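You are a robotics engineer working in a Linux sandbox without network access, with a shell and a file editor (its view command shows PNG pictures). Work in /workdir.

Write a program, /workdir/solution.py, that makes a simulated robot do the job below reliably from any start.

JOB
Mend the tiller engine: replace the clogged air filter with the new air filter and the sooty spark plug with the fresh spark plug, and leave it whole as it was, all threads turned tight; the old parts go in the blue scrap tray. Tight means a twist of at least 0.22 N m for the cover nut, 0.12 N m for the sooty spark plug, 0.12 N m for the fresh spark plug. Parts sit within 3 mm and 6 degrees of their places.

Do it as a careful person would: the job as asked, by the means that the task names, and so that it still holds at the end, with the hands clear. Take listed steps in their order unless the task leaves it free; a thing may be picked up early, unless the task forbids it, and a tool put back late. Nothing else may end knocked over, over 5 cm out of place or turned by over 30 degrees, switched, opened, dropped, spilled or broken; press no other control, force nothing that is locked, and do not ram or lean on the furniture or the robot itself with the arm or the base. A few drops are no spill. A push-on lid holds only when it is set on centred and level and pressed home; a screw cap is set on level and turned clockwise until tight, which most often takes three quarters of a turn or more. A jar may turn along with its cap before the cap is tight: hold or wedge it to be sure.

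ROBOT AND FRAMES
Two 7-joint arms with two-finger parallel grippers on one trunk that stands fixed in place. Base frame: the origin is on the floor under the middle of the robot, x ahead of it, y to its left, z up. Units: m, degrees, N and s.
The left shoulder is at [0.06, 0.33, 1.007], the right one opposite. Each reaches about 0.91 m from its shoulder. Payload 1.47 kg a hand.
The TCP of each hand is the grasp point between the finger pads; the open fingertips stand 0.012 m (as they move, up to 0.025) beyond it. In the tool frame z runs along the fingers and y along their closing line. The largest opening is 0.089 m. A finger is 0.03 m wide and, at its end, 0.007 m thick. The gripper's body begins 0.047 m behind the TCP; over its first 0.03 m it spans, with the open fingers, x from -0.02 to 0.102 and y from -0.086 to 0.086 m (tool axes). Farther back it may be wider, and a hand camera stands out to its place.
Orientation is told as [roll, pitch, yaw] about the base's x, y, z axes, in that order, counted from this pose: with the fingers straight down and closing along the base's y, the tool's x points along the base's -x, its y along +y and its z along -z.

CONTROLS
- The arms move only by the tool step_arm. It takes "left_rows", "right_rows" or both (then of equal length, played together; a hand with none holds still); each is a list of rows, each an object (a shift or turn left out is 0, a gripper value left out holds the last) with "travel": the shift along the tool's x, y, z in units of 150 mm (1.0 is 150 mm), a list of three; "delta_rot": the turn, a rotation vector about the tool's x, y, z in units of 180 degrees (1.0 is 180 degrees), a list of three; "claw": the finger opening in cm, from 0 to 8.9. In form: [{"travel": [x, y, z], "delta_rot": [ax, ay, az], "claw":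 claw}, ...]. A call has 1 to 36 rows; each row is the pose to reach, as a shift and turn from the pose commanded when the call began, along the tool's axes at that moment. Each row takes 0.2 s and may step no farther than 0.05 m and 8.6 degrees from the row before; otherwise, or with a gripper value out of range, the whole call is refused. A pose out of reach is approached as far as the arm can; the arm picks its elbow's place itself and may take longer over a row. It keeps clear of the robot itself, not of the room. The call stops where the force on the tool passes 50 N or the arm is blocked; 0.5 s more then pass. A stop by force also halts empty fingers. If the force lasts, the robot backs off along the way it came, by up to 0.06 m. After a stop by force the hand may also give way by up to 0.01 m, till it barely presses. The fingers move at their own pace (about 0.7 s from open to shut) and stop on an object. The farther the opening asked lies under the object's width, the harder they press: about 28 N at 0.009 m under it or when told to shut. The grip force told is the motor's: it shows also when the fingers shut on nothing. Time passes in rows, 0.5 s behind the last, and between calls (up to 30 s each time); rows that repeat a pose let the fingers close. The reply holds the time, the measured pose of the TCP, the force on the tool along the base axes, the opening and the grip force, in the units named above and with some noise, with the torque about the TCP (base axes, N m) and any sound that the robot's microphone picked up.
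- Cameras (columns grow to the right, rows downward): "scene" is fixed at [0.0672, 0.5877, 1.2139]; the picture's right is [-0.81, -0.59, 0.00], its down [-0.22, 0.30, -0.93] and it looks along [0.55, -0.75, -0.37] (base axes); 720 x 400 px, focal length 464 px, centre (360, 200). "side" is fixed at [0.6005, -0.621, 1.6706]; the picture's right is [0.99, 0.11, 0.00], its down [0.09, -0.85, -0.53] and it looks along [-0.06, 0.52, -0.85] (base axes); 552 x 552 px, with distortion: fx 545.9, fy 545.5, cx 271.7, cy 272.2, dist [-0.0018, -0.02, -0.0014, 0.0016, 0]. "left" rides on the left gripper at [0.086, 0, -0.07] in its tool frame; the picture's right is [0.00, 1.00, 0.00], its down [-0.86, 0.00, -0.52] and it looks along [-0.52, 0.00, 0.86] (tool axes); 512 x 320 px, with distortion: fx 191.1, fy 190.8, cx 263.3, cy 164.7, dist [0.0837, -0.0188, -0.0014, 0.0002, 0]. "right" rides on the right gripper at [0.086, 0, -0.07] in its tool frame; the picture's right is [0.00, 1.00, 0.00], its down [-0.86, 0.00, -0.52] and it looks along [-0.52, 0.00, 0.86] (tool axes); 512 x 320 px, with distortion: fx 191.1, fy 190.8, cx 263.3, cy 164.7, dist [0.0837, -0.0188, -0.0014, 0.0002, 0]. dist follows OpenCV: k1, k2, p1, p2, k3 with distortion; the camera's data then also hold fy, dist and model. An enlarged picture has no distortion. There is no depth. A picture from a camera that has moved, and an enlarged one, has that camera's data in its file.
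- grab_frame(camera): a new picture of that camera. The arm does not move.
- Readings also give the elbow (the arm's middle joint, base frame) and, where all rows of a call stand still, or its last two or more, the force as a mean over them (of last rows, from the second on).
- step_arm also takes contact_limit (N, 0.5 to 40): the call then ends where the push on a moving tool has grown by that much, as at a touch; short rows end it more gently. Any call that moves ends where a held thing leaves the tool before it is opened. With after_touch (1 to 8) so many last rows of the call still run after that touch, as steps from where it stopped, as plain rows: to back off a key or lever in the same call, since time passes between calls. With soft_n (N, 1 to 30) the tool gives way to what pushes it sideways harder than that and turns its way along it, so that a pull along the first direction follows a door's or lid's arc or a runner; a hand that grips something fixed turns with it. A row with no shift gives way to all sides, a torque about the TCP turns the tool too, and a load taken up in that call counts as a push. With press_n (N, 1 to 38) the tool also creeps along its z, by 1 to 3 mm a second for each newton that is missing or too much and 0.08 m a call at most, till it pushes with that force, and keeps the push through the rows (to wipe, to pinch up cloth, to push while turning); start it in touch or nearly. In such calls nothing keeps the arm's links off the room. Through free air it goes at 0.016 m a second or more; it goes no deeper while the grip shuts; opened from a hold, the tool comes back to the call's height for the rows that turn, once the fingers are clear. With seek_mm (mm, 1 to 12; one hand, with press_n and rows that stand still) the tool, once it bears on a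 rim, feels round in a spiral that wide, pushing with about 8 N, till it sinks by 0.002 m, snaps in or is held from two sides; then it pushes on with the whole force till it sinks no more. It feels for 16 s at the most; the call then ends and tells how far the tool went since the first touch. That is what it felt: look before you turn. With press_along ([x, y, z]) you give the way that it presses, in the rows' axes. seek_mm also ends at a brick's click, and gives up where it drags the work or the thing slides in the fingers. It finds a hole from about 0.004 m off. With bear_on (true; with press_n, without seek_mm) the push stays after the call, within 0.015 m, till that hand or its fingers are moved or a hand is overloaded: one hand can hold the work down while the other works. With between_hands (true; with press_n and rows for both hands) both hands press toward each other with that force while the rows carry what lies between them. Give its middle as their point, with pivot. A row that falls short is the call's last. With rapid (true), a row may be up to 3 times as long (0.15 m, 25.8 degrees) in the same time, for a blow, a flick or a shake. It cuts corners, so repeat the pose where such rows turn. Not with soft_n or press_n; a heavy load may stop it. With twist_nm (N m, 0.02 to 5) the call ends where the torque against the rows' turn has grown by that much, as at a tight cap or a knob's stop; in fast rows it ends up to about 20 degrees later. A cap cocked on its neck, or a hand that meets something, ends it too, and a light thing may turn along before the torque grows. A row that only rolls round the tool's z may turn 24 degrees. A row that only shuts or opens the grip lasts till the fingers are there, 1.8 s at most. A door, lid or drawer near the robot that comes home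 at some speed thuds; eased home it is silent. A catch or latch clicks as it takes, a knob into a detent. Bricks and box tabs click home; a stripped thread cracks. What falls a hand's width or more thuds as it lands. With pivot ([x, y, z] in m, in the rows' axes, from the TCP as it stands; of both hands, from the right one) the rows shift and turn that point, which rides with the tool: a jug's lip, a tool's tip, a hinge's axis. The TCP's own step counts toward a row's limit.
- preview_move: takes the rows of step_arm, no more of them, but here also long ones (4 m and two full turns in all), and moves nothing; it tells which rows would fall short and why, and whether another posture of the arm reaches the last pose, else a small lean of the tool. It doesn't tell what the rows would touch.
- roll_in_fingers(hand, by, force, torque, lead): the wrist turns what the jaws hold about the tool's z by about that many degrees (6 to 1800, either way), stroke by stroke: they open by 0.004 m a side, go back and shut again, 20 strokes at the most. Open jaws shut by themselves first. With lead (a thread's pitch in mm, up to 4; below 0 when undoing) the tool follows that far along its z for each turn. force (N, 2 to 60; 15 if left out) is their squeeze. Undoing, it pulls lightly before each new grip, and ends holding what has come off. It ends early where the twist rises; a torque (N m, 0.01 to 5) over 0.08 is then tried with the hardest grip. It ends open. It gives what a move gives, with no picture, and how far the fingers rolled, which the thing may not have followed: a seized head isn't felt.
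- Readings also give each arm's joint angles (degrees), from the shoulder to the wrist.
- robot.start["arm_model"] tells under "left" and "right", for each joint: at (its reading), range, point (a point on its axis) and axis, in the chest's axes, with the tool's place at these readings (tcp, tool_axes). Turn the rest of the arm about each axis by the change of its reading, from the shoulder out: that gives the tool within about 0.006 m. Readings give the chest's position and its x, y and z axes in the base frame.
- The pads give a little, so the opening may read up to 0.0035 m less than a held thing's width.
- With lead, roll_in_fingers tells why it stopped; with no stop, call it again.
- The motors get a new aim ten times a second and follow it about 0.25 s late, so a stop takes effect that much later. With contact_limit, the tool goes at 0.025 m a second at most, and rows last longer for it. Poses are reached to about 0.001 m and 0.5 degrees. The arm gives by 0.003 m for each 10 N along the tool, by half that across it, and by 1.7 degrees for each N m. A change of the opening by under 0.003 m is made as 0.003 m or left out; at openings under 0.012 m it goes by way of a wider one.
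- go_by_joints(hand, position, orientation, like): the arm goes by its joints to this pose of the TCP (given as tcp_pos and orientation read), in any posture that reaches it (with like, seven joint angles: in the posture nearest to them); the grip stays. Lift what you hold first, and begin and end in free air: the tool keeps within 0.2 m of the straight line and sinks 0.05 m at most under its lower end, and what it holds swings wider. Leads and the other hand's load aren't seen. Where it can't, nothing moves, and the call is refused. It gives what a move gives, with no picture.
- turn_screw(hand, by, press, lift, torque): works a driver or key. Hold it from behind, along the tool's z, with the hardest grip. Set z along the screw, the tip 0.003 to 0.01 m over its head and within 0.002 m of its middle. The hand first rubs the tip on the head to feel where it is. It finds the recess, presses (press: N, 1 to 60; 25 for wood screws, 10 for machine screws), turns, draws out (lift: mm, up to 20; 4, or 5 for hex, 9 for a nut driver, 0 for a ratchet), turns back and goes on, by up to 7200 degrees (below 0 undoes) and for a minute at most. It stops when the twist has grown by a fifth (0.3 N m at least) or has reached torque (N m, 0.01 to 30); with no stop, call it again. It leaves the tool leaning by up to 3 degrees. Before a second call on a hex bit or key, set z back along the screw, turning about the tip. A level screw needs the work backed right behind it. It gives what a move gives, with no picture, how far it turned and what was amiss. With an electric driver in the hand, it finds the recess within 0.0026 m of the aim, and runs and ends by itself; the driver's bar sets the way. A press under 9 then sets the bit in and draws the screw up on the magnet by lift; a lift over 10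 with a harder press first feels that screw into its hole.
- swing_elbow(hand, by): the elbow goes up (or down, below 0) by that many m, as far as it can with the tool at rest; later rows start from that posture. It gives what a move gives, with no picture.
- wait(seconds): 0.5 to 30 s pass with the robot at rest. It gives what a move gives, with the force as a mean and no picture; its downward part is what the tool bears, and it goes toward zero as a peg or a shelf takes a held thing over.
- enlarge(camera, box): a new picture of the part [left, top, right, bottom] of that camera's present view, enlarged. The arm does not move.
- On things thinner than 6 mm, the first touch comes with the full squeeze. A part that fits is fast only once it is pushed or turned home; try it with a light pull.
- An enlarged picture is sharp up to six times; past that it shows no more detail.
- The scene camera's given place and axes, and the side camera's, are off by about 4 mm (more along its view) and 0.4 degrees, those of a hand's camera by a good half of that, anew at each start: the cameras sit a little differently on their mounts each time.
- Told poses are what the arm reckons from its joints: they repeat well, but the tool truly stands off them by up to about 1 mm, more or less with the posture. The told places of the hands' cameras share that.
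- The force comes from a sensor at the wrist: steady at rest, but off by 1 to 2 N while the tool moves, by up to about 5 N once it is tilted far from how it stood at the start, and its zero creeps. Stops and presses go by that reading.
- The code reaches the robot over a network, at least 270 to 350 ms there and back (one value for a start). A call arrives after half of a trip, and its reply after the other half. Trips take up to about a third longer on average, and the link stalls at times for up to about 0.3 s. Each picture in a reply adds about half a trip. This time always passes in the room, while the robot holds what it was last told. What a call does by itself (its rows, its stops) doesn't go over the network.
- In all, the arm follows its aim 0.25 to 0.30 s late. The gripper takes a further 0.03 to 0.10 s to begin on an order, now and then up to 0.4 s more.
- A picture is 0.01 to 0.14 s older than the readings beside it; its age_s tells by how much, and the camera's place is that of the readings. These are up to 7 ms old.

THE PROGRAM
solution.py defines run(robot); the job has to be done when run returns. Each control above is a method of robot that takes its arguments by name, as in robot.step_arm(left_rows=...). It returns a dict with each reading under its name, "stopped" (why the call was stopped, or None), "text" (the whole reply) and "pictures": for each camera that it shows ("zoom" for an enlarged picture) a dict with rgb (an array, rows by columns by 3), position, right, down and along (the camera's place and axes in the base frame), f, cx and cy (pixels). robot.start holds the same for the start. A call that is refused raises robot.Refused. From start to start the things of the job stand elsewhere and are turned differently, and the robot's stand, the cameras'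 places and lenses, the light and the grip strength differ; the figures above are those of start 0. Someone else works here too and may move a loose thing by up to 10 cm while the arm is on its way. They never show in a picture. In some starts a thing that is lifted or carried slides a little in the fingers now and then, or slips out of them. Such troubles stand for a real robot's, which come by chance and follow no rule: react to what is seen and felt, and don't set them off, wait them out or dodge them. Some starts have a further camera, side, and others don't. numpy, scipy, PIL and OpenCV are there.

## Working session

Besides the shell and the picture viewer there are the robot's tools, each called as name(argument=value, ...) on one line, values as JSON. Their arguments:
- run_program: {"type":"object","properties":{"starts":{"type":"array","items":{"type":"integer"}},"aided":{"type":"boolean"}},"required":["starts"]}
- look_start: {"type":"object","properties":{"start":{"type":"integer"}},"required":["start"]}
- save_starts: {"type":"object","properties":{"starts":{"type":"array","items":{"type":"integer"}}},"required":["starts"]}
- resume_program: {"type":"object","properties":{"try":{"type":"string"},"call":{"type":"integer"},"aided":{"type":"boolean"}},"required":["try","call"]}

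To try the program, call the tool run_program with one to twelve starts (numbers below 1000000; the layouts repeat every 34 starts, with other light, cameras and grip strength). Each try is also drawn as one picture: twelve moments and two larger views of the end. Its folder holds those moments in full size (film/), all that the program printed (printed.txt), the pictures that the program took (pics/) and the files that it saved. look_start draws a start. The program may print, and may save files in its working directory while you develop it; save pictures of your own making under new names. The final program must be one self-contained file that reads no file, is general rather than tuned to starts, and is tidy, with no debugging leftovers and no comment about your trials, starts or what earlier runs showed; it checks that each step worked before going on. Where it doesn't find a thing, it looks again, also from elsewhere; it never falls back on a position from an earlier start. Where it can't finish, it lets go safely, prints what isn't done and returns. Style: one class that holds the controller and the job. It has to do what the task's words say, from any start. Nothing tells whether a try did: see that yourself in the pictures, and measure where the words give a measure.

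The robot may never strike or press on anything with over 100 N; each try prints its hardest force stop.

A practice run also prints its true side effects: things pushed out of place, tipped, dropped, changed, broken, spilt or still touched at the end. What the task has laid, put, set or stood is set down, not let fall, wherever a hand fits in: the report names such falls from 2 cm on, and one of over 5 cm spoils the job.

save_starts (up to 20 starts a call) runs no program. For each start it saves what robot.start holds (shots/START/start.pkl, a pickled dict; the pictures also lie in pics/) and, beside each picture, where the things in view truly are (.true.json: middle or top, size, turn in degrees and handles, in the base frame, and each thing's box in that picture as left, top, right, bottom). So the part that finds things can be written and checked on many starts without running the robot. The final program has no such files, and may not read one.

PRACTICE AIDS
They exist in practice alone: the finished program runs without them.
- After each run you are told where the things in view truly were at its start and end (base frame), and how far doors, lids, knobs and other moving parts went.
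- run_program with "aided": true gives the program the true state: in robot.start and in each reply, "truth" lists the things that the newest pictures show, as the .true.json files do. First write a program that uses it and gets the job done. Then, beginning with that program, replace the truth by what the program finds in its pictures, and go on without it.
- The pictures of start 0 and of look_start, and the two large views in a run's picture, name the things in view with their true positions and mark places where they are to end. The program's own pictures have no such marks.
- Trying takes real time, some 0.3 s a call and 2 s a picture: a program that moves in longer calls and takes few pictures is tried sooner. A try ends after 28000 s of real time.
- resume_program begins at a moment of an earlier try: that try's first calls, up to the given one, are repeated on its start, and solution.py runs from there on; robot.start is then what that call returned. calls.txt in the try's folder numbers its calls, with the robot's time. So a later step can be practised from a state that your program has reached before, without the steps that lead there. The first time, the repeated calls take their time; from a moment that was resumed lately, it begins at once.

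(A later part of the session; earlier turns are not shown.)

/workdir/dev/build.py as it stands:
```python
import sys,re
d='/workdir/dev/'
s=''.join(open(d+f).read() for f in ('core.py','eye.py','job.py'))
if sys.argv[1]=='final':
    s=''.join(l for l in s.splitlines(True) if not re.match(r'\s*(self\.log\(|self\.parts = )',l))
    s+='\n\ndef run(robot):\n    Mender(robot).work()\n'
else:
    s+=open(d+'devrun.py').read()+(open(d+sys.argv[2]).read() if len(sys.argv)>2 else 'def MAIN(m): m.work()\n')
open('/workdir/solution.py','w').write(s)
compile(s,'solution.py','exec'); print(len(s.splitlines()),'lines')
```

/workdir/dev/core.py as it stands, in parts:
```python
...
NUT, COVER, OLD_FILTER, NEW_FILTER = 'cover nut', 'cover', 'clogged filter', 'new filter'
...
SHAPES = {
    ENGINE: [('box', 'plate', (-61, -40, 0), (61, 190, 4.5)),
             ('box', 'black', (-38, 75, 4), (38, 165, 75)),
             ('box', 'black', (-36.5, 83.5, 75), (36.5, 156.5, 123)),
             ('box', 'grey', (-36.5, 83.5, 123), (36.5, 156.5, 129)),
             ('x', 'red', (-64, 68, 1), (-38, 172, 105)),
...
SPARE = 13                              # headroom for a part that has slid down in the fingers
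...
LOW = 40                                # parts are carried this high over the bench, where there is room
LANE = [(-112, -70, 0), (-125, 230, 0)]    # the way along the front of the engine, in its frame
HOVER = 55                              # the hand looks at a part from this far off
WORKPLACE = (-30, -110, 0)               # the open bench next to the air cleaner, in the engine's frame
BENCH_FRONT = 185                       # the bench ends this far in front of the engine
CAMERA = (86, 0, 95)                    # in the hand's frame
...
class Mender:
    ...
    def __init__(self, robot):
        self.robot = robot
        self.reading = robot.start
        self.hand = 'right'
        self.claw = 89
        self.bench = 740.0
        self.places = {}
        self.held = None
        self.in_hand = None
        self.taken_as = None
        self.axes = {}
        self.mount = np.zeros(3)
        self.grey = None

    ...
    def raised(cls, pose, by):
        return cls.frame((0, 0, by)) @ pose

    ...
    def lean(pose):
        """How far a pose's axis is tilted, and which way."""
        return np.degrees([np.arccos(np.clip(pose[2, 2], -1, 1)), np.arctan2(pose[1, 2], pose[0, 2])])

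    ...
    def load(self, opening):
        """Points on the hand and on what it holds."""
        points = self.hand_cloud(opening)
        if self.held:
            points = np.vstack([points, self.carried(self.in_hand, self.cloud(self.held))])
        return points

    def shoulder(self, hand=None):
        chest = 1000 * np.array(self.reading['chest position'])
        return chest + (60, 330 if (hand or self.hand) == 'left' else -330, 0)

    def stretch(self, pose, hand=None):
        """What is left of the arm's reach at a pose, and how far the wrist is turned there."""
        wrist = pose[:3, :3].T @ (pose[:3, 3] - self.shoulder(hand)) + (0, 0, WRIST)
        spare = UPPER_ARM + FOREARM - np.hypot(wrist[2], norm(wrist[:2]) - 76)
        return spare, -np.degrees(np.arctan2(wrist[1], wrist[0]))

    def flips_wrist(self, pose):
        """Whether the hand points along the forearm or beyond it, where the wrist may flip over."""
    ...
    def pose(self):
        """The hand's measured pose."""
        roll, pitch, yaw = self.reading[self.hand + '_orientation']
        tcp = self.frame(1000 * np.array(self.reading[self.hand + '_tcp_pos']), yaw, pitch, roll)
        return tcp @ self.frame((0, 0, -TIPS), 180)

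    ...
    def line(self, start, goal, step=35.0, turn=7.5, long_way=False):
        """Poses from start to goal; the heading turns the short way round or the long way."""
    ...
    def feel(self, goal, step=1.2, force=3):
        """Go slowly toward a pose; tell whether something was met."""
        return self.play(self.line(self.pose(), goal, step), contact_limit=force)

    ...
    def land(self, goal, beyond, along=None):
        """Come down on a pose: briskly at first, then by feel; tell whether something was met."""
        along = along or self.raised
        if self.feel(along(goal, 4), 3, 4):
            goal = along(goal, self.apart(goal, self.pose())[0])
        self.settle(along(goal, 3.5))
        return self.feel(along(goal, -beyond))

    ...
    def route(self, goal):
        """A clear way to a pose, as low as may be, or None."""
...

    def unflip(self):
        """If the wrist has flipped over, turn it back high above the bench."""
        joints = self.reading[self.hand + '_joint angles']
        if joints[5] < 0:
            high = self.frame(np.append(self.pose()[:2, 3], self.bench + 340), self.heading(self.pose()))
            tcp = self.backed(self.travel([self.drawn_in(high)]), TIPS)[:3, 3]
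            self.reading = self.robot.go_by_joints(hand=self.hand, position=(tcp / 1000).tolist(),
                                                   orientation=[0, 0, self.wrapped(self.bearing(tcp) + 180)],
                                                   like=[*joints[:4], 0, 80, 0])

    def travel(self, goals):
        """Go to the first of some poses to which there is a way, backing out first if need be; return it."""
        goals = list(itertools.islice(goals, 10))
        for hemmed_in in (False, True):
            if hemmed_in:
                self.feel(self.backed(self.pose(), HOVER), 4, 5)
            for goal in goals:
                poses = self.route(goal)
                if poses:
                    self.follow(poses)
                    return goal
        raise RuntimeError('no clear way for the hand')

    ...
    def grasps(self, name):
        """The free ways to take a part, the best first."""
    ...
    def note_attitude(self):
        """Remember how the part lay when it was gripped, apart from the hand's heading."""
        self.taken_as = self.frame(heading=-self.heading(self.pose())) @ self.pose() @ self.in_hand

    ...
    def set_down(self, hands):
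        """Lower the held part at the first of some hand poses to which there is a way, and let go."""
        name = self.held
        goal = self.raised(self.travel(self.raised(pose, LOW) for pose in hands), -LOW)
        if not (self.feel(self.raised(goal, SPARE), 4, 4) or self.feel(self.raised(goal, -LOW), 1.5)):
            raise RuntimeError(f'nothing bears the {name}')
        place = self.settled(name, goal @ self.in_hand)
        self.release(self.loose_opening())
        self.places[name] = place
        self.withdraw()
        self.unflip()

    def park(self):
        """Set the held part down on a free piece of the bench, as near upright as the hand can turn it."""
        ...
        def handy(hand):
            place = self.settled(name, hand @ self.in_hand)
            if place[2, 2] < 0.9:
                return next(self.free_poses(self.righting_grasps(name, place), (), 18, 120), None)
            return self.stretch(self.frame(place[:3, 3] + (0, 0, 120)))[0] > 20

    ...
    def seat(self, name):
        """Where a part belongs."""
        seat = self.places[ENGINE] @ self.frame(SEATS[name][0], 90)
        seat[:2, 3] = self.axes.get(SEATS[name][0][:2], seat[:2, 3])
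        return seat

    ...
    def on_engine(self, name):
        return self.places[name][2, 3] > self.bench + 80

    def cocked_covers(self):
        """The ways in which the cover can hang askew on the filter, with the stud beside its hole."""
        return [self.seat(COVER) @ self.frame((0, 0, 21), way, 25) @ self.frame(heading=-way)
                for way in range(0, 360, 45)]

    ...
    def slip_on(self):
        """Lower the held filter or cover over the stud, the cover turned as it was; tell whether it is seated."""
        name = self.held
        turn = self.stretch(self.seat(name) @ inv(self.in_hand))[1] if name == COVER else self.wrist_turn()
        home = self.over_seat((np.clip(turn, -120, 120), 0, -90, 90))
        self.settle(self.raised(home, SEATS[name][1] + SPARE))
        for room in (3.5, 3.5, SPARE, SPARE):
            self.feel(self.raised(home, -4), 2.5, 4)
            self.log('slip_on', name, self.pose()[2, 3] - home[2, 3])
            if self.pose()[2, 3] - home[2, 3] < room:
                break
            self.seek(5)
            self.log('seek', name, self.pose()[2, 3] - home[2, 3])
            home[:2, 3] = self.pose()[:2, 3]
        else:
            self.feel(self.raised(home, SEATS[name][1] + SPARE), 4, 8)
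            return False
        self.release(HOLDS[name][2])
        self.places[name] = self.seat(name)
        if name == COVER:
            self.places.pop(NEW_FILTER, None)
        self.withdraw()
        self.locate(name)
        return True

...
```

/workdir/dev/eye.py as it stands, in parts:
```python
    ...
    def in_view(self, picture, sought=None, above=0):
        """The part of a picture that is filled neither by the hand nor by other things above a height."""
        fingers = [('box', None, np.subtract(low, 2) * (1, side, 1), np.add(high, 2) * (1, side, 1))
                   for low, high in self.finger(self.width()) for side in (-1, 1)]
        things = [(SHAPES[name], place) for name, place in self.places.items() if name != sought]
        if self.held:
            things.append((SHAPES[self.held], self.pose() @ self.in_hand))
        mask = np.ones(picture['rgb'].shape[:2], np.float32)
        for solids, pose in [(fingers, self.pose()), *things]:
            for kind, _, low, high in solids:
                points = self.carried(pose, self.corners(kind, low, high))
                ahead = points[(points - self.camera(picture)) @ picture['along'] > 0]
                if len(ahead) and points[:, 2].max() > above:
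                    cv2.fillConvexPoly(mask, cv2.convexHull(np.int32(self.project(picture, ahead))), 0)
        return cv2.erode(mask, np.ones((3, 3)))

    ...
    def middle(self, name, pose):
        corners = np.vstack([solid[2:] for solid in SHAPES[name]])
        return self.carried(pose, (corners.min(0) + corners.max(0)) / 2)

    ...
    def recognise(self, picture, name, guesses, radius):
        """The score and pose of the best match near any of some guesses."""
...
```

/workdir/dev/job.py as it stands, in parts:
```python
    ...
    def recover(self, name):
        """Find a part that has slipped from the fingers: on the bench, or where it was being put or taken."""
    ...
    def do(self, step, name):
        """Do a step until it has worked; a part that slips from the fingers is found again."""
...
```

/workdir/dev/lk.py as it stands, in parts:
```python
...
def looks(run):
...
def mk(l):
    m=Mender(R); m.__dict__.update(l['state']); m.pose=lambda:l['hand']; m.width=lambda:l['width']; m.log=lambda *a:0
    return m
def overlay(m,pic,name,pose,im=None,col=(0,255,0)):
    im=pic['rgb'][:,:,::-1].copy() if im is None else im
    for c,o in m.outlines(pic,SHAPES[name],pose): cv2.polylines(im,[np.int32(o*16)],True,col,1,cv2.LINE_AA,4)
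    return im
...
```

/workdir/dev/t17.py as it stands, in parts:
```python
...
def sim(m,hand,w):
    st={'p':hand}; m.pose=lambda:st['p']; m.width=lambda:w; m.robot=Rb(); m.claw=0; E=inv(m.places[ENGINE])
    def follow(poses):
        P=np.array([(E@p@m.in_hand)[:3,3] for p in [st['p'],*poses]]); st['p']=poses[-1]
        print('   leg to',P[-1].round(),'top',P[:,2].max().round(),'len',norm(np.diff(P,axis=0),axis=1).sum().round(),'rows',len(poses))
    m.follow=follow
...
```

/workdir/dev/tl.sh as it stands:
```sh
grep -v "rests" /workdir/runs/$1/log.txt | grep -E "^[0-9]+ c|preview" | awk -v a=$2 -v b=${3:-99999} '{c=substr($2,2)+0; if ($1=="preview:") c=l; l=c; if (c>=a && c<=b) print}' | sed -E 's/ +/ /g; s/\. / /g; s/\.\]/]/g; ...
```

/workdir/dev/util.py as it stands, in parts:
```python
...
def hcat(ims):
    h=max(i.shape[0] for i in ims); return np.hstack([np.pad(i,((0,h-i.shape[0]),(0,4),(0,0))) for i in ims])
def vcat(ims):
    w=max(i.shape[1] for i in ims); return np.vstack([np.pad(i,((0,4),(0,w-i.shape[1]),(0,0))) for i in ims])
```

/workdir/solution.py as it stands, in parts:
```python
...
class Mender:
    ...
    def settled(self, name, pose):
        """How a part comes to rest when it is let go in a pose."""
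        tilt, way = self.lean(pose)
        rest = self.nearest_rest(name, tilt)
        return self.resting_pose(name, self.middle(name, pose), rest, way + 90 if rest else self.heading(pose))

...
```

```bash
cd /workdir/dev; cat > /tmp/o.py <<'E'
import sys; sys.path.insert(0,'/workdir/dev')
from lk import *
ims=[]
for run,calls in (('035_start120',(234,240,255)),('035_start125',(242,250)),('034_start108',(235,)),('034_start109',(250,))):
    L=looks(run)
    for c in calls:
        l=[l for l in L if l['call']==c][0]; m=mk(l); pic=load(l['file'])
        s,p=max((m.recognise(pic,COVER,[g],18) for g in m.cocked_covers()),key=lambda f:f[0])
        print(run,c,round(l['score'],2),round(s,2),m.middle(COVER,p).round(),list(m.places))
        ims.append(cv2.resize(overlay(m,pic,COVER,l['pose'],overlay(m,pic,COVER,p),(0,0,255)),(340,212),interpolation=cv2.INTER_AREA))
        if c in (234,242): ims.append(cv2.resize(pic['rgb'][:,:,::-1],(340,212),interpolation=cv2.INTER_AREA))
cv2.imwrite('/workdir/dev/m1.png',vcat([hcat(ims[i:i+3]) for i in range(0,len(ims),3)]))
E
OMP_NUM_THREADS=1 python /tmp/o.py; sh tl.sh 035_start120 222 300 40 | cut -c1-90
```

```text
035_start120 234 0.61 1.25 [597. -33. 883.] ['engine', 'sooty plug', 'leaflet', 'tray', 'block', 'fresh plug', 'cover nut', 'clogged filter', 'new filter']
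035_start120 240 1.0 1.45 [595. -43. 883.] ['engine', 'sooty plug', 'leaflet', 'tray', 'block', 'fresh plug', 'cover nut', 'clogged filter', 'new filter']
035_start120 255 0.66 1.38 [592. -24. 883.] ['engine', 'sooty plug', 'leaflet', 'tray', 'block', 'fresh plug', 'cover nut', 'clogged filter', 'new filter']
035_start125 242 0.59 1.17 [595. -84. 883.] ['engine', 'sooty plug', 'leaflet', 'tray', 'block', 'fresh plug', 'cover nut', 'clogged filter', 'new filter']
035_start125 250 0.47 1.12 [596. -96. 883.] ['engine', 'sooty plug', 'leaflet', 'tray', 'block', 'fresh plug', 'cover nut', 'clogged filter', 'new filter']
034_start108 235 0.97 1.45 [ 614. -130.  883.] ['engine', 'sooty plug', 'leaflet', 'tray', 'block', 'fresh plug', 'cover nut', 'clogged filter', 'new filter', 'cover']
034_start109 250 0.98 1.4 [613. -27. 883.] ['engine', 'sooty plug', 'leaflet', 'tray', 'block', 'fresh plug', 'cover nut', 'clogged filter', 'new filter', 'cover']
c222 slip_on cover 19.21
c223 seek cover -0.39
c224 slip_on cover -0.39
c228 see cover 0.87 at [600 -32 865] h 90 shift 0.0
c231 cand cover [0.73, 0.62, 0.59, 0.54]
c232 see cover 1.16 at [600 -31 865] h 90 shift 0.8
c233 see cover 0.42 at [666 54 775] h [ 90 -56] shift 20.3
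c234 see cover 0.61 at [610 -33 778] h [133 148] shift 28.1
c235 see cover 0.45 at [632 -37 775] h [90 7] shift 28.1
c236 see cover 0.43 at [650 22 775] h [ 90 -130] shift 6.2
c239 cand cover [0.7, 0.63, 0.45, 0.39]
c240 see cover 1.0 at [602 -31 865] h 90 shift 2.5
c241 see cover 0.63 at [683 35 775] h [ 90 180] shift 17.0
c242 see cover 0.49 at [638 14 775] h [90 -2] shift 4.8
c245 cand cover [0.92, 0.84, 0.82, 0.63]
c246 see cover 0.84 at [599 -32 865] h 90 shift 0.8
c247 see cover 0.84 at [705 67 775] h [ 90 179] shift 8.8
c248 see cover 0.84 at [668 248 775] h [90 1] shift 15.3
c249 see cover 0.94 at [721 72 775] h [90 -2] shift 35.9
c250 see cover 1.25 at [382 -33 775] h [90 92] shift 33.8
c253 cand cover [0.96, 0.51, 0.35, 0.34]
c254 see cover 1.11 at [602 -32 865] h 90 shift 2.1
c255 see cover 0.66 at [650 -80 778] h [133 -8] shift 4.0
c256 see cover 0.39 at [627 38 775] h [ 90 -38] shift 5.3
c259 cand cover [0.64, 0.56, 0.5, 0.48]
c260 see cover 0.0 at [596 -19 865] h 90 shift 13.3
c261 see cover 0.51 at [655 246 775] h [ 90 -91] shift 20.5
c262 see cover 0.58 at [678 142 775] h [ 90 -177] shift 6.0
c263 see cover 0.38 at [676 132 775] h [ 90 177] shift 39.5
c264 see cover 0.43 at [578 160 775] h [90 89] shift 12.6
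c267 cand cover [1.06, 0.8, 0.79, 0.77]
c268 see cover 1.04 at [598 -33 865] h 90 shift 2.4
c269 see cover 0.78 at [704 85 775] h [ 90 178] shift 2.3
c270 see cover 0.74 at [704 86 775] h [ 90 180] shift 27.1
c271 see cover 0.59 at [542 -92 778] h [ 133 -117] shift 12.6
c272 see cover 0.45 at [648 -19 775] h [90 -2] shift 1.4
c275 cand cover [0.7, 0.68, 0.61, 0.53]
c276 see cover 1.14 at [600 -31 865] h 90 shift 0.8
c277 see cover 0.36 at [662 36 775] h [ 90 -36] shift 12.6
c278 see cover 0.42 at [662 50 775] h [ 90 -54] shift 6.1
```

View /workdir/dev/m1.png

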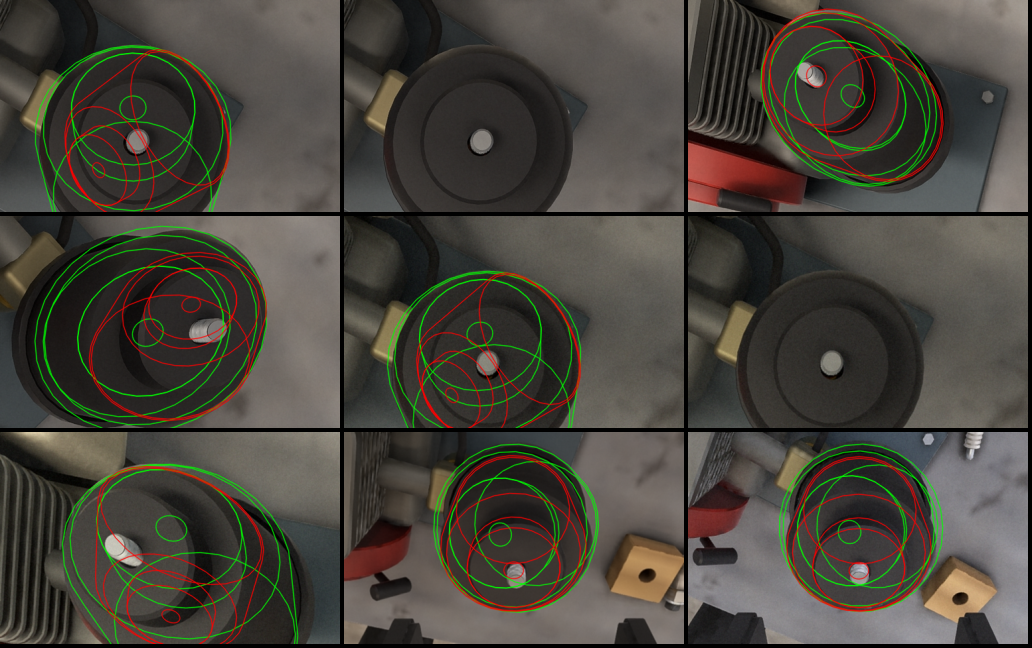

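```bash
cd /workdir/dev; python - <<'E'
def edit(f,pairs):
    s=open(f).read()
    for old,new in pairs:
        assert s.count(old)==1,(f,old,s.count(old)); s=s.replace(old,new)
    open(f,'w').write(s)
edit('eye.py',[("""        things = [(SHAPES[name], place) for name, place in self.places.items() if name != sought]
""","""        hidden = (sought, NEW_FILTER) if sought == COVER else (sought,)
        things = [(SHAPES[name], place) for name, place in self.places.items() if name not in hidden]
""")])
edit('core.py',[("""        if name == COVER:
            self.places.pop(NEW_FILTER, None)
""","")])
E
cat > /tmp/o.py <<'E'
import sys; sys.path.insert(0,'/workdir/dev')
from lk import *
out=[]
for d in sorted(glob.glob('/workdir/runs/03[456]_*'))[int(sys.argv[1])::2]:
    for l in looks(os.path.basename(d)):
        if l['name']==COVER and l['guess'][2,3]>800 and l['file'] and l['score']>0.8:
            m=mk(l); pic=load(l['file'])
            s=max(m.recognise(pic,COVER,[g],18)[0] for g in m.cocked_covers()); s0=m.recognise(pic,COVER,[m.seat(COVER)],18)[0]
            out.append((round(s0-s,2),round(s0,2),d[-3:],l['call']))
print(len(out),sorted(out)[:7])
E
(OMP_NUM_THREADS=1 python /tmp/o.py 0 & OMP_NUM_THREADS=1 python /tmp/o.py 1; wait)
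```

```text
45 [(-0.53, 0.75, '137', 158), (0.24, 1.64, '109', 163), (0.25, 1.65, '109', 250), (0.29, 1.67, '125', 262), (0.4, 1.05, '125', 254), (0.43, 1.8, '125', 246), (0.49, 1.18, '125', 144)]
47 [(0.0, 0.0, '112', 226), (-0.0, 0.0, '120', 250), (-0.0, 0.0, '122', 233), (0.0, 0.0, '122', 237), (0.0, 0.0, '124', 255), (0.19, 1.66, '108', 144), (0.2, 1.64, '108', 235)]
```

```bash
cd /workdir/dev; cat > /tmp/o.py <<'E'
import sys; sys.path.insert(0,'/workdir/dev')
from lk import *
out=[]
for d in sorted(glob.glob('/workdir/runs/038_*')+glob.glob('/workdir/runs/040_*'))[int(sys.argv[1])::2]:
    n=0
    for l in looks(os.path.basename(d)):
        if l['name']==COVER and l['guess'][2,3]>800 and l['file'] and l['truth'] and l['truth']['centre'][2]<0.8 and n<4:
            m=mk(l); pic=load(l['file']); n+=1; m.places.pop(OLD_FILTER,None) if OLD_FILTER in m.places and m.on_engine(OLD_FILTER) else 0
            s=max(m.recognise(pic,COVER,[g],18)[0] for g in m.cocked_covers()); s0=m.recognise(pic,COVER,[m.seat(COVER)],18)[0]
            out.append((round(s,2),round(s0,2)))
print(len(out),sorted(out)[::-1][:12])
E
(OMP_NUM_THREADS=1 python /tmp/o.py 0 & OMP_NUM_THREADS=1 python /tmp/o.py 1; wait)
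```

```text
24 [(0.94, 0.92), (0.79, 0.33), (0.68, 0.54), (0.68, 0.42), (0.67, 0.47), (0.64, 0.28), (0.62, 0.49), (0.62, 0.46), (0.61, 0.28), (0.59, 0.16), (0.58, 0.57), (0.53, 0.38)]
26 [(1.24, 1.03), (1.13, 0.47), (1.08, 0.66), (1.0, 0.52), (0.98, 0.87), (0.96, 0.2), (0.94, 0.62), (0.75, 0.3), (0.71, 0.43), (0.71, 0.3), (0.6, 0.01), (0.53, 0.37)]
```

```bash
cd /workdir/dev; cat > m_x.py <<'E'
def MAIN(m):
    import glob
    t = m.robot.start['time_s']
    for run, call, look in (('040_start311', 165, 170), ('040_start316', 310, 315), ('040_start315', 208, 210)):
        rows = [l.split() for l in open(f'/workdir/runs/{run}/calls.txt')]
        if abs(float(rows[call - 1][1]) - t) < 0.6: break
    L = pickle.load(open(f'/workdir/runs/{run}/looks.pkl', 'rb'))
    vars(m).update([l for l in L if l['call'] == look][0]['state']); m.held = None; m.places.pop(OLD_FILTER, None)
    print(run)
    if run.endswith('315'):
        m.unflip(); print(m.reading['right_joint angles'], m.reading['stopped'], m.pose()[:3, 3])
    else:
        m.recover(COVER); print(m.lean(m.places[COVER]))
    if run.endswith('311'): m.do(m.put_aside, COVER)
    else: m.do(m.fit, COVER)
E
python build.py dev m_x.py
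```

```text
1558 lines
```

resume_program(try="040_start315", call=208, aided=true)

```text
start 315: the program ran to its end; ended at 404 s after 3 calls; force stops 0; side effects: none; picture: runs/042_start315/film.png
truly, at the start (base frame, m): new air filter middle [0.657, -0.174, 0.764], turned -148.0 degrees; air cleaner cover middle [0.6, -0.032, 0.865], turned -90.0 degrees; fresh spark plug middle [0.447, -0.149, 0.749], turned -110.0 degrees; cover nut middle [0.6, -0.032, 0.909], turned -90.0 degrees; sooty spark plug middle [0.6, 0.088, 0.895], turned -90.0 degrees; blue scrap tray top [0.61, 0.32, 0.744], turned -90.0 degrees
truly, at the end (base frame, m): new air filter middle [0.687, -0.18, 0.764], turned -120.0 degrees; air cleaner cover middle [0.574, -0.322, 0.773], turned -167.0 degrees; fresh spark plug middle [0.447, -0.149, 0.749], turned -110.0 degrees; cover nut middle [0.606, -0.113, 0.75], turned -56.0 degrees; clogged air filter middle [0.6, -0.032, 0.856], turned -90.0 degrees; sooty spark plug middle [0.6, 0.088, 0.895], turned -90.0 degrees; blue scrap tray top [0.61, 0.32, 0.744], turned -90.0 degrees
040_start315
CRASH RuntimeError('no clear way for the hand')
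```

resume_program(try="040_start311", call=165, aided=true)

```text
start 311: the program ran to its end; ended at 332 s after 26 calls; force stops 0; side effects: none; picture: runs/043_start311/film.png
truly, at the start (base frame, m): new air filter middle [0.569, -0.28, 0.764], turned -43.0 degrees; air cleaner cover middle [0.7, -0.232, 0.865], turned -90.0 degrees; fresh spark plug middle [0.711, -0.316, 0.749], turned -14.0 degrees; cover nut middle [0.7, -0.232, 0.909], turned -90.0 degrees; sooty spark plug middle [0.7, -0.112, 0.895], turned -90.0 degrees; blue scrap tray top [0.71, 0.12, 0.744], turned -90.0 degrees
truly, at the end (base frame, m): new air filter middle [0.569, -0.28, 0.764], turned -43.0 degrees; air cleaner cover middle [0.59, -0.502, 0.773], turned -110.0 degrees; fresh spark plug middle [0.711, -0.316, 0.749], turned -14.0 degrees; cover nut middle [0.761, -0.351, 0.75], turned 155.0 degrees; clogged air filter middle [0.7, -0.232, 0.856], turned -86.0 degrees; sooty spark plug middle [0.7, -0.112, 0.895], turned -90.0 degrees; blue scrap tray top [0.71, 0.12, 0.744], turned -90.0 degrees
040_start311
[25.  78.9]
```

resume_program(try="040_start316", call=310, aided=true)

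```text
start 316: the program ran to its end; ended at 664 s after 51 calls; force stops 0; side effects: none; picture: runs/044_start316/film.png
truly, at the start (base frame, m): new air filter middle [0.638, -0.231, 0.764], turned -66.0 degrees; air cleaner cover middle [0.6, -0.132, 0.865], turned -90.0 degrees; fresh spark plug middle [0.472, -0.241, 0.749], turned -20.0 degrees; cover nut middle [0.6, -0.132, 0.909], turned -90.0 degrees; sooty spark plug middle [0.6, -0.012, 0.895], turned -90.0 degrees; blue scrap tray top [0.61, 0.22, 0.744], turned -90.0 degrees
truly, at the end (base frame, m): new air filter middle [0.618, -0.233, 0.764], turned -91.0 degrees; air cleaner cover middle [0.6, -0.132, 0.866], turned 72.0 degrees; fresh spark plug middle [0.472, -0.241, 0.749], turned -20.0 degrees; cover nut middle [0.695, -0.282, 0.748], turned 111.0 degrees; sooty spark plug middle [0.6, -0.012, 0.895], turned -90.0 degrees; blue scrap tray top [0.61, 0.22, 0.744], turned -90.0 degrees; leaflet middle [0.886, -0.036, 0.873], turned -81.0 degrees; scrap tray middle [0.61, 0.22, 0.755], turned -90.0 degrees
040_start316
[25.  11.2]
```

```bash
cd /workdir; cut -c1-300 runs/042_start315/log.txt | head -5; grep -v rests runs/044_start316/log.txt | grep -E "^[0-9]+ c" | cut -c1-110 | tail -12
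```

```text
   preview: right hand would fall short: row 5, 6, 7 (row 5: joint 6, 7 at its end (1 is at the shoulder); short by 0.023 m and 0.0 degrees; another posture of the arm reaches the last pose)
   preview: right hand would fall short: row 3, 4, 5 (row 3: joint 6, 7 at its end (1 is at the shoulder); short by 0.019 m and 0.0 degrees; another posture of the arm reaches the last pose)
404 c3 FAILED crash Traceback (most recent call last):
  File "solution.py", line 1541, in run
    MAIN(m); m.log('END')
575 c8   see cover 0.27 at [632. -68. 776.] h [ 90. -21.] shift 37.0 err [-22.2 -60.9] yaw 82.0 tilt 25
575 c9   see cover 0.21 at [ 657. -180.  776.] h [ 90. 124.] shift 57.4 err [-47.4  50.8] yaw 82.0 tilt 25
575 c9 step 4 cover
596 c13   see cover 1.79 at [ 608. -128.  883.] h 97 shift 0.0 err [ 1.9 -0.8] yaw 82.0 tilt 25
608 c19   shut 44.0
610 c21 low cover [120. -69.   0.] 144
628 c32   see cover 1.6 at [ 572. -400.  774.] h 67 shift 2.8 err [-0.7 -0.7] yaw 49.0 tilt 0
640 c38   shut 44.0
640 c39 low cover [122. -33.   0.] 25
660 c47 slip_on cover 0.2
663 c51   see cover 1.36 at [ 600. -130.  865.] h 90 shift 1.3 err [-0.3 -1.7] yaw 72.0 tilt 0
663 c51 END
```

```bash
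cd /workdir/dev; python - <<'E'
import re
s=open('core.py').read()
a=s.index("    def unflip(self):"); b=s.index("    def travel(self, goals):"); s=s[:a]+s[b:]
s=s.replace("        self.unflip()\n","")
old="""            place = self.settled(name, hand @ self.in_hand)
            if place[2, 2] < 0.9:
"""
new="""            if any(map(self.flips_wrist, self.line(self.pose(), self.raised(hand, LOW)))):
                return False
            place = self.settled(name, hand @ self.in_hand)
            if place[2, 2] < 0.9:
"""
assert old in s; s=s.replace(old,new)
open('core.py','w').write(s)
s=open('job.py').read(); s=s.replace("        self.unflip()\n",""); open('job.py','w').write(s)
E
cat > /tmp/o.py <<'E'
import sys; sys.path.insert(0,'/workdir/dev')
from t17 import *
np.set_printoptions(suppress=True,linewidth=160)
for d in sorted(glob.glob('/workdir/runs/038_*')+glob.glob('/workdir/runs/040_*'))[int(sys.argv[1])::2]:
    run=os.path.basename(d); done=set()
    for l in looks(run):
        name=l['name']
        if name in (COVER,NUT,NEW_FILTER) and l['pose'][2,2]<0.8 and l['score']>1.2 and l['hand'][2,3]<900 and (name,round(l['pose'][0,3]/40)) not in done:
            done.add((name,round(l['pose'][0,3]/40)))
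            m=mk(l); m.reading={'chest position':[0,0,1.007]}; m.places[name]=l['pose']
            g,o=next(m.grasps(name),(None,None))
            if g is None: continue
            m.held=name; m.in_hand=inv(g)@m.places.pop(name); sim(m,g,o-15); m.note_attitude(); t=time.time()
            def follow(poses):
                print(run,name,'tilt',m.lean(l['pose'])[0].round(),'->',m.lean(poses[-1]@m.in_hand)[0].round(),'turn',m.stretch(g)[1].round(),m.stretch(poses[-1])[1].round(),'flips',sum(map(m.flips_wrist,poses)),'t',round(time.time()-t,1)); raise KeyError
            m.follow=follow
            try: m.park()
            except KeyError: pass
            except Exception as e: print(run,name,'ERR',repr(e)[:80])
E
(OMP_NUM_THREADS=1 timeout 250 python /tmp/o.py 0 & OMP_NUM_THREADS=1 timeout 250 python /tmp/o.py 1; wait) | sort; python build.py final; awk 'length>120' ../solution.py; python -m pyflakes ../solution.py 2>&1 | head
```

```text
038_start301 cover nut tilt 90.0 -> 24.0 turn 3.0 -65.0 flips 0 t 0.4
038_start301 cover nut tilt 90.0 -> 90.0 turn 8.0 0.0 flips 0 t 1.9
038_start301 cover tilt 180.0 -> 90.0 turn -72.0 -86.0 flips 0 t 3.5
038_start301 cover tilt 90.0 -> 0.0 turn -41.0 -87.0 flips 0 t 0.5
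038_start302 cover tilt 90.0 -> 0.0 turn -19.0 -78.0 flips 0 t 1.0
038_start302 new filter tilt 90.0 -> 0.0 turn 81.0 84.0 flips 0 t 0.8
038_start302 new filter tilt 90.0 -> 90.0 turn 80.0 -135.0 flips 0 t 11.2
038_start306 cover tilt 180.0 -> 133.0 turn -42.0 -100.0 flips 0 t 12.0
038_start307 cover nut tilt 122.0 -> 90.0 turn 80.0 -46.0 flips 0 t 1.8
038_start307 cover nut tilt 90.0 -> 0.0 turn -91.0 -0.0 flips 0 t 0.4
038_start309 cover tilt 180.0 -> 90.0 turn -9.0 -93.0 flips 0 t 2.9
038_start309 cover tilt 180.0 -> 90.0 turn 86.0 -40.0 flips 0 t 3.9
038_start309 cover tilt 90.0 -> 0.0 turn -45.0 -93.0 flips 0 t 0.5
040_start310 cover tilt 133.0 -> 90.0 turn 29.0 -69.0 flips 0 t 2.8
040_start310 cover tilt 180.0 -> 90.0 turn 76.0 -41.0 flips 0 t 4.7
040_start310 cover tilt 90.0 -> 0.0 turn -40.0 -89.0 flips 0 t 0.5
040_start312 cover tilt 180.0 -> 90.0 turn -2.0 -87.0 flips 0 t 2.7
040_start312 cover tilt 180.0 -> 90.0 turn 73.0 -42.0 flips 0 t 3.7
040_start312 cover tilt 90.0 -> 0.0 turn -42.0 -87.0 flips 0 t 0.5
040_start315 cover ERR AttributeError("'Rb' object has no attribute 'step_arm'")
040_start315 cover tilt 90.0 -> 0.0 turn 118.0 88.0 flips 0 t 0.6
040_start316 cover tilt 90.0 -> 0.0 turn -2.0 -88.0 flips 0 t 0.5
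040_start316 cover tilt 90.0 -> 90.0 turn -1.0 -0.0 flips 0 t 2.6
040_start316 cover tilt 90.0 -> 90.0 turn 85.0 0.0 flips 0 t 2.8
040_start317 cover tilt 180.0 -> 90.0 turn 74.0 88.0 flips 0 t 2.8
040_start317 cover tilt 90.0 -> 0.0 turn -34.0 -90.0 flips 0 t 0.5
1465 lines
python3.13: No module named pyflakes
```

```bash
cd /workdir/dev; cat > /tmp/o.py <<'E'
import sys; sys.path.insert(0,'/workdir/dev')
from t17 import *
np.set_printoptions(suppress=True,linewidth=160)
for l in looks('040_start315'):
    name=l['name']
    if name==COVER and l['pose'][2,2]<0.8 and l['score']>1.2 and l['hand'][2,3]<900:
        m=mk(l); m.reading={'chest position':[0,0,1.007]}; m.places[name]=l['pose']
        def d(p): return np.r_[p[:3,3],Rotation.from_matrix(p[:3,:3]).as_euler('ZYX',degrees=True),m.stretch(p),m.flips_wrist(p)].round()
        g,o=next(m.grasps(name),(None,None)); print(l['call'],m.lean(l['pose']),d(g), 'hand', d(l['hand']))
        m.held=name; m.in_hand=inv(g)@m.places.pop(name); sim(m,g,o-15); m.note_attitude()
        def travel(goals):
            goals=list(itertools.islice(goals,10)); print(len(goals))
            for x in goals[:4]: print('  ',d(x),bool(m.route(x)))
            raise KeyError
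        m.travel=travel
        try: m.park()
        except KeyError: pass
E
OMP_NUM_THREADS=1 python /tmp/o.py; sh tl.sh 040_start315 160 186 12
```

```text
173 [133.  -48.1] [561. -97. 769. 132. -36.   0. 102. 117.   0.] hand [ 581. -122.  817.  -49.   30.    0.   99.  -64.    0.]
10
   [ 616. -305.  802.  -42.    7.    0.  139.  -43.    0.] False
   [ 616. -301.  802.   48.    7.    0.  139.   43.    0.] False
   [ 637. -303.  802.    3.    7.    0.  109.   -0.    0.] False
   [ 616. -325.  802.  -44.    7.    0.  139.  -43.    0.] False
177 [133.  -48.1] [ 566. -101.  768.  -48.   30.   -0.  112.  -63.    0.] hand [ 583. -121.  813.  132.  -36.    0.   82.  117.    0.]
10
   [ 613. -303.  800.    3.  -13.   -0.  229.    0.    0.] True
   [ 613. -323.  800.    1.  -13.   -0.  229.    0.    0.] True
   [ 613. -302.  800.  -42.  -13.    0.  209.  -50.    0.] True
   [ 593. -303.  800.    3.  -13.   -0.  249.    0.    0.] True
196 [ 90.  131.2] [ 572. -368.  764.  131.   30.    0.  294.  118.    0.] hand [ 547. -342.  812.  132.   30.    0.  314.  118.    0.]
10
   [ 583. -316.  801.   46.  -60.    0.  321.   88.    0.] True
   [ 583. -316.  801.   46.  -60.    0.  321.   88.    0.] True
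   [ 563. -316.  801.   46.  -60.   -0.  340.   90.    0.] True
   [ 563. -316.  801.   46.  -60.   -0.  340.   90.    0.] True
c160 shut 44.1
c162 low cover [118 -70 0] 163
c163 FORCE 1 None ['heard: thud'] [] ['do', 'put_aside', 'remove', 'carry_low', 'slipping']
c163 DROP cover [ 685.29 -113.72 943.5 ]
c167 cand cover [2.06, 0.81, 0.75, 0.75]
c168 see cover 0.37 at [610 -48 865] h 91 shift 17.6 err [-38 -60.4] yaw -79.0 tilt 132
c169 see cover 1.95 at [ 571 -110 778] h [133 -49] shift 2.8 err [1.5 2 ] yaw -79.0 tilt 132
c169 step 2 cover
c173 see cover 1.91 at [ 569 -105 778] h [133 -48] shift 5.3 err [ 3.4 -3 ] yaw -79.0 tilt 132
c177 see cover 1.87 at [ 573 -110 778] h [133 -48] shift 6.9 err [-1.5 1.9] yaw -79.0 tilt 132
c183 shut 74.1
c186 DROP cover [ 599.01 -157.96 866.67]
```

```bash
cd /workdir/dev; python - <<'E'
def edit(f,pairs):
    s=open(f).read()
    for old,new in pairs:
        assert s.count(old)==1,(f,old,s.count(old)); s=s.replace(old,new)
    open(f,'w').write(s)
edit('core.py',[("        if not (self.feel(self.raised(goal, SPARE), 4, 4) or self.feel(self.raised(goal, -LOW), 1.5)):\n","        if not self.land(goal, LOW):\n"),
("        self.bench = 740.0\n","        self.bench = BENCH_HEIGHT\n"),
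("BENCH_FRONT = 185 ","BENCH_HEIGHT = 740                      # a first guess, which the survey corrects by sight and touch\nBENCH_FRONT = 185 "),
("WORKPLACE = (-30, -110, 0)               #","WORKPLACE = (-30, -110, 0)              #"),
("LANE = [(-112, -70, 0), (-125, 230, 0)]    #","LANE = [(-112, -70, 0), (-125, 230, 0)]  #"),
])
E
python build.py final; awk 'length>120' ../solution.py; python - <<'E'
import ast,re
s=open('/workdir/solution.py').read(); t=ast.parse(s)
for n in ast.walk(t):
    if isinstance(n,ast.FunctionDef):
        if len(re.findall(r'\b'+n.name+r'\b',s))<2: print('unused def',n.name)
        st={x.id for x in ast.walk(n) if isinstance(x,ast.Name) and isinstance(x.ctx,ast.Store)}|{a.arg for a in n.args.args}; ld={x.id for x in ast.walk(n) if isinstance(x,ast.Name) and isinstance(x.ctx,ast.Load)}
        if st-ld-{'_','self'}: print(n.name,st-ld)
for n in t.body:
    if isinstance(n,ast.Assign):
        for x in ast.walk(n.targets[0]):
            if isinstance(x,ast.Name) and len(re.findall(r'\b'+x.id+r'\b',s))<2: print('unused',x.id)
E
grep -n -i "self.log\|trial\|start [0-9]\|open(" ../solution.py; cp ../solution.py final_045.py; for f in core job eye; do cp $f.py ${f}_045.py; done
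```

```text
1466 lines
unused def __init__
```

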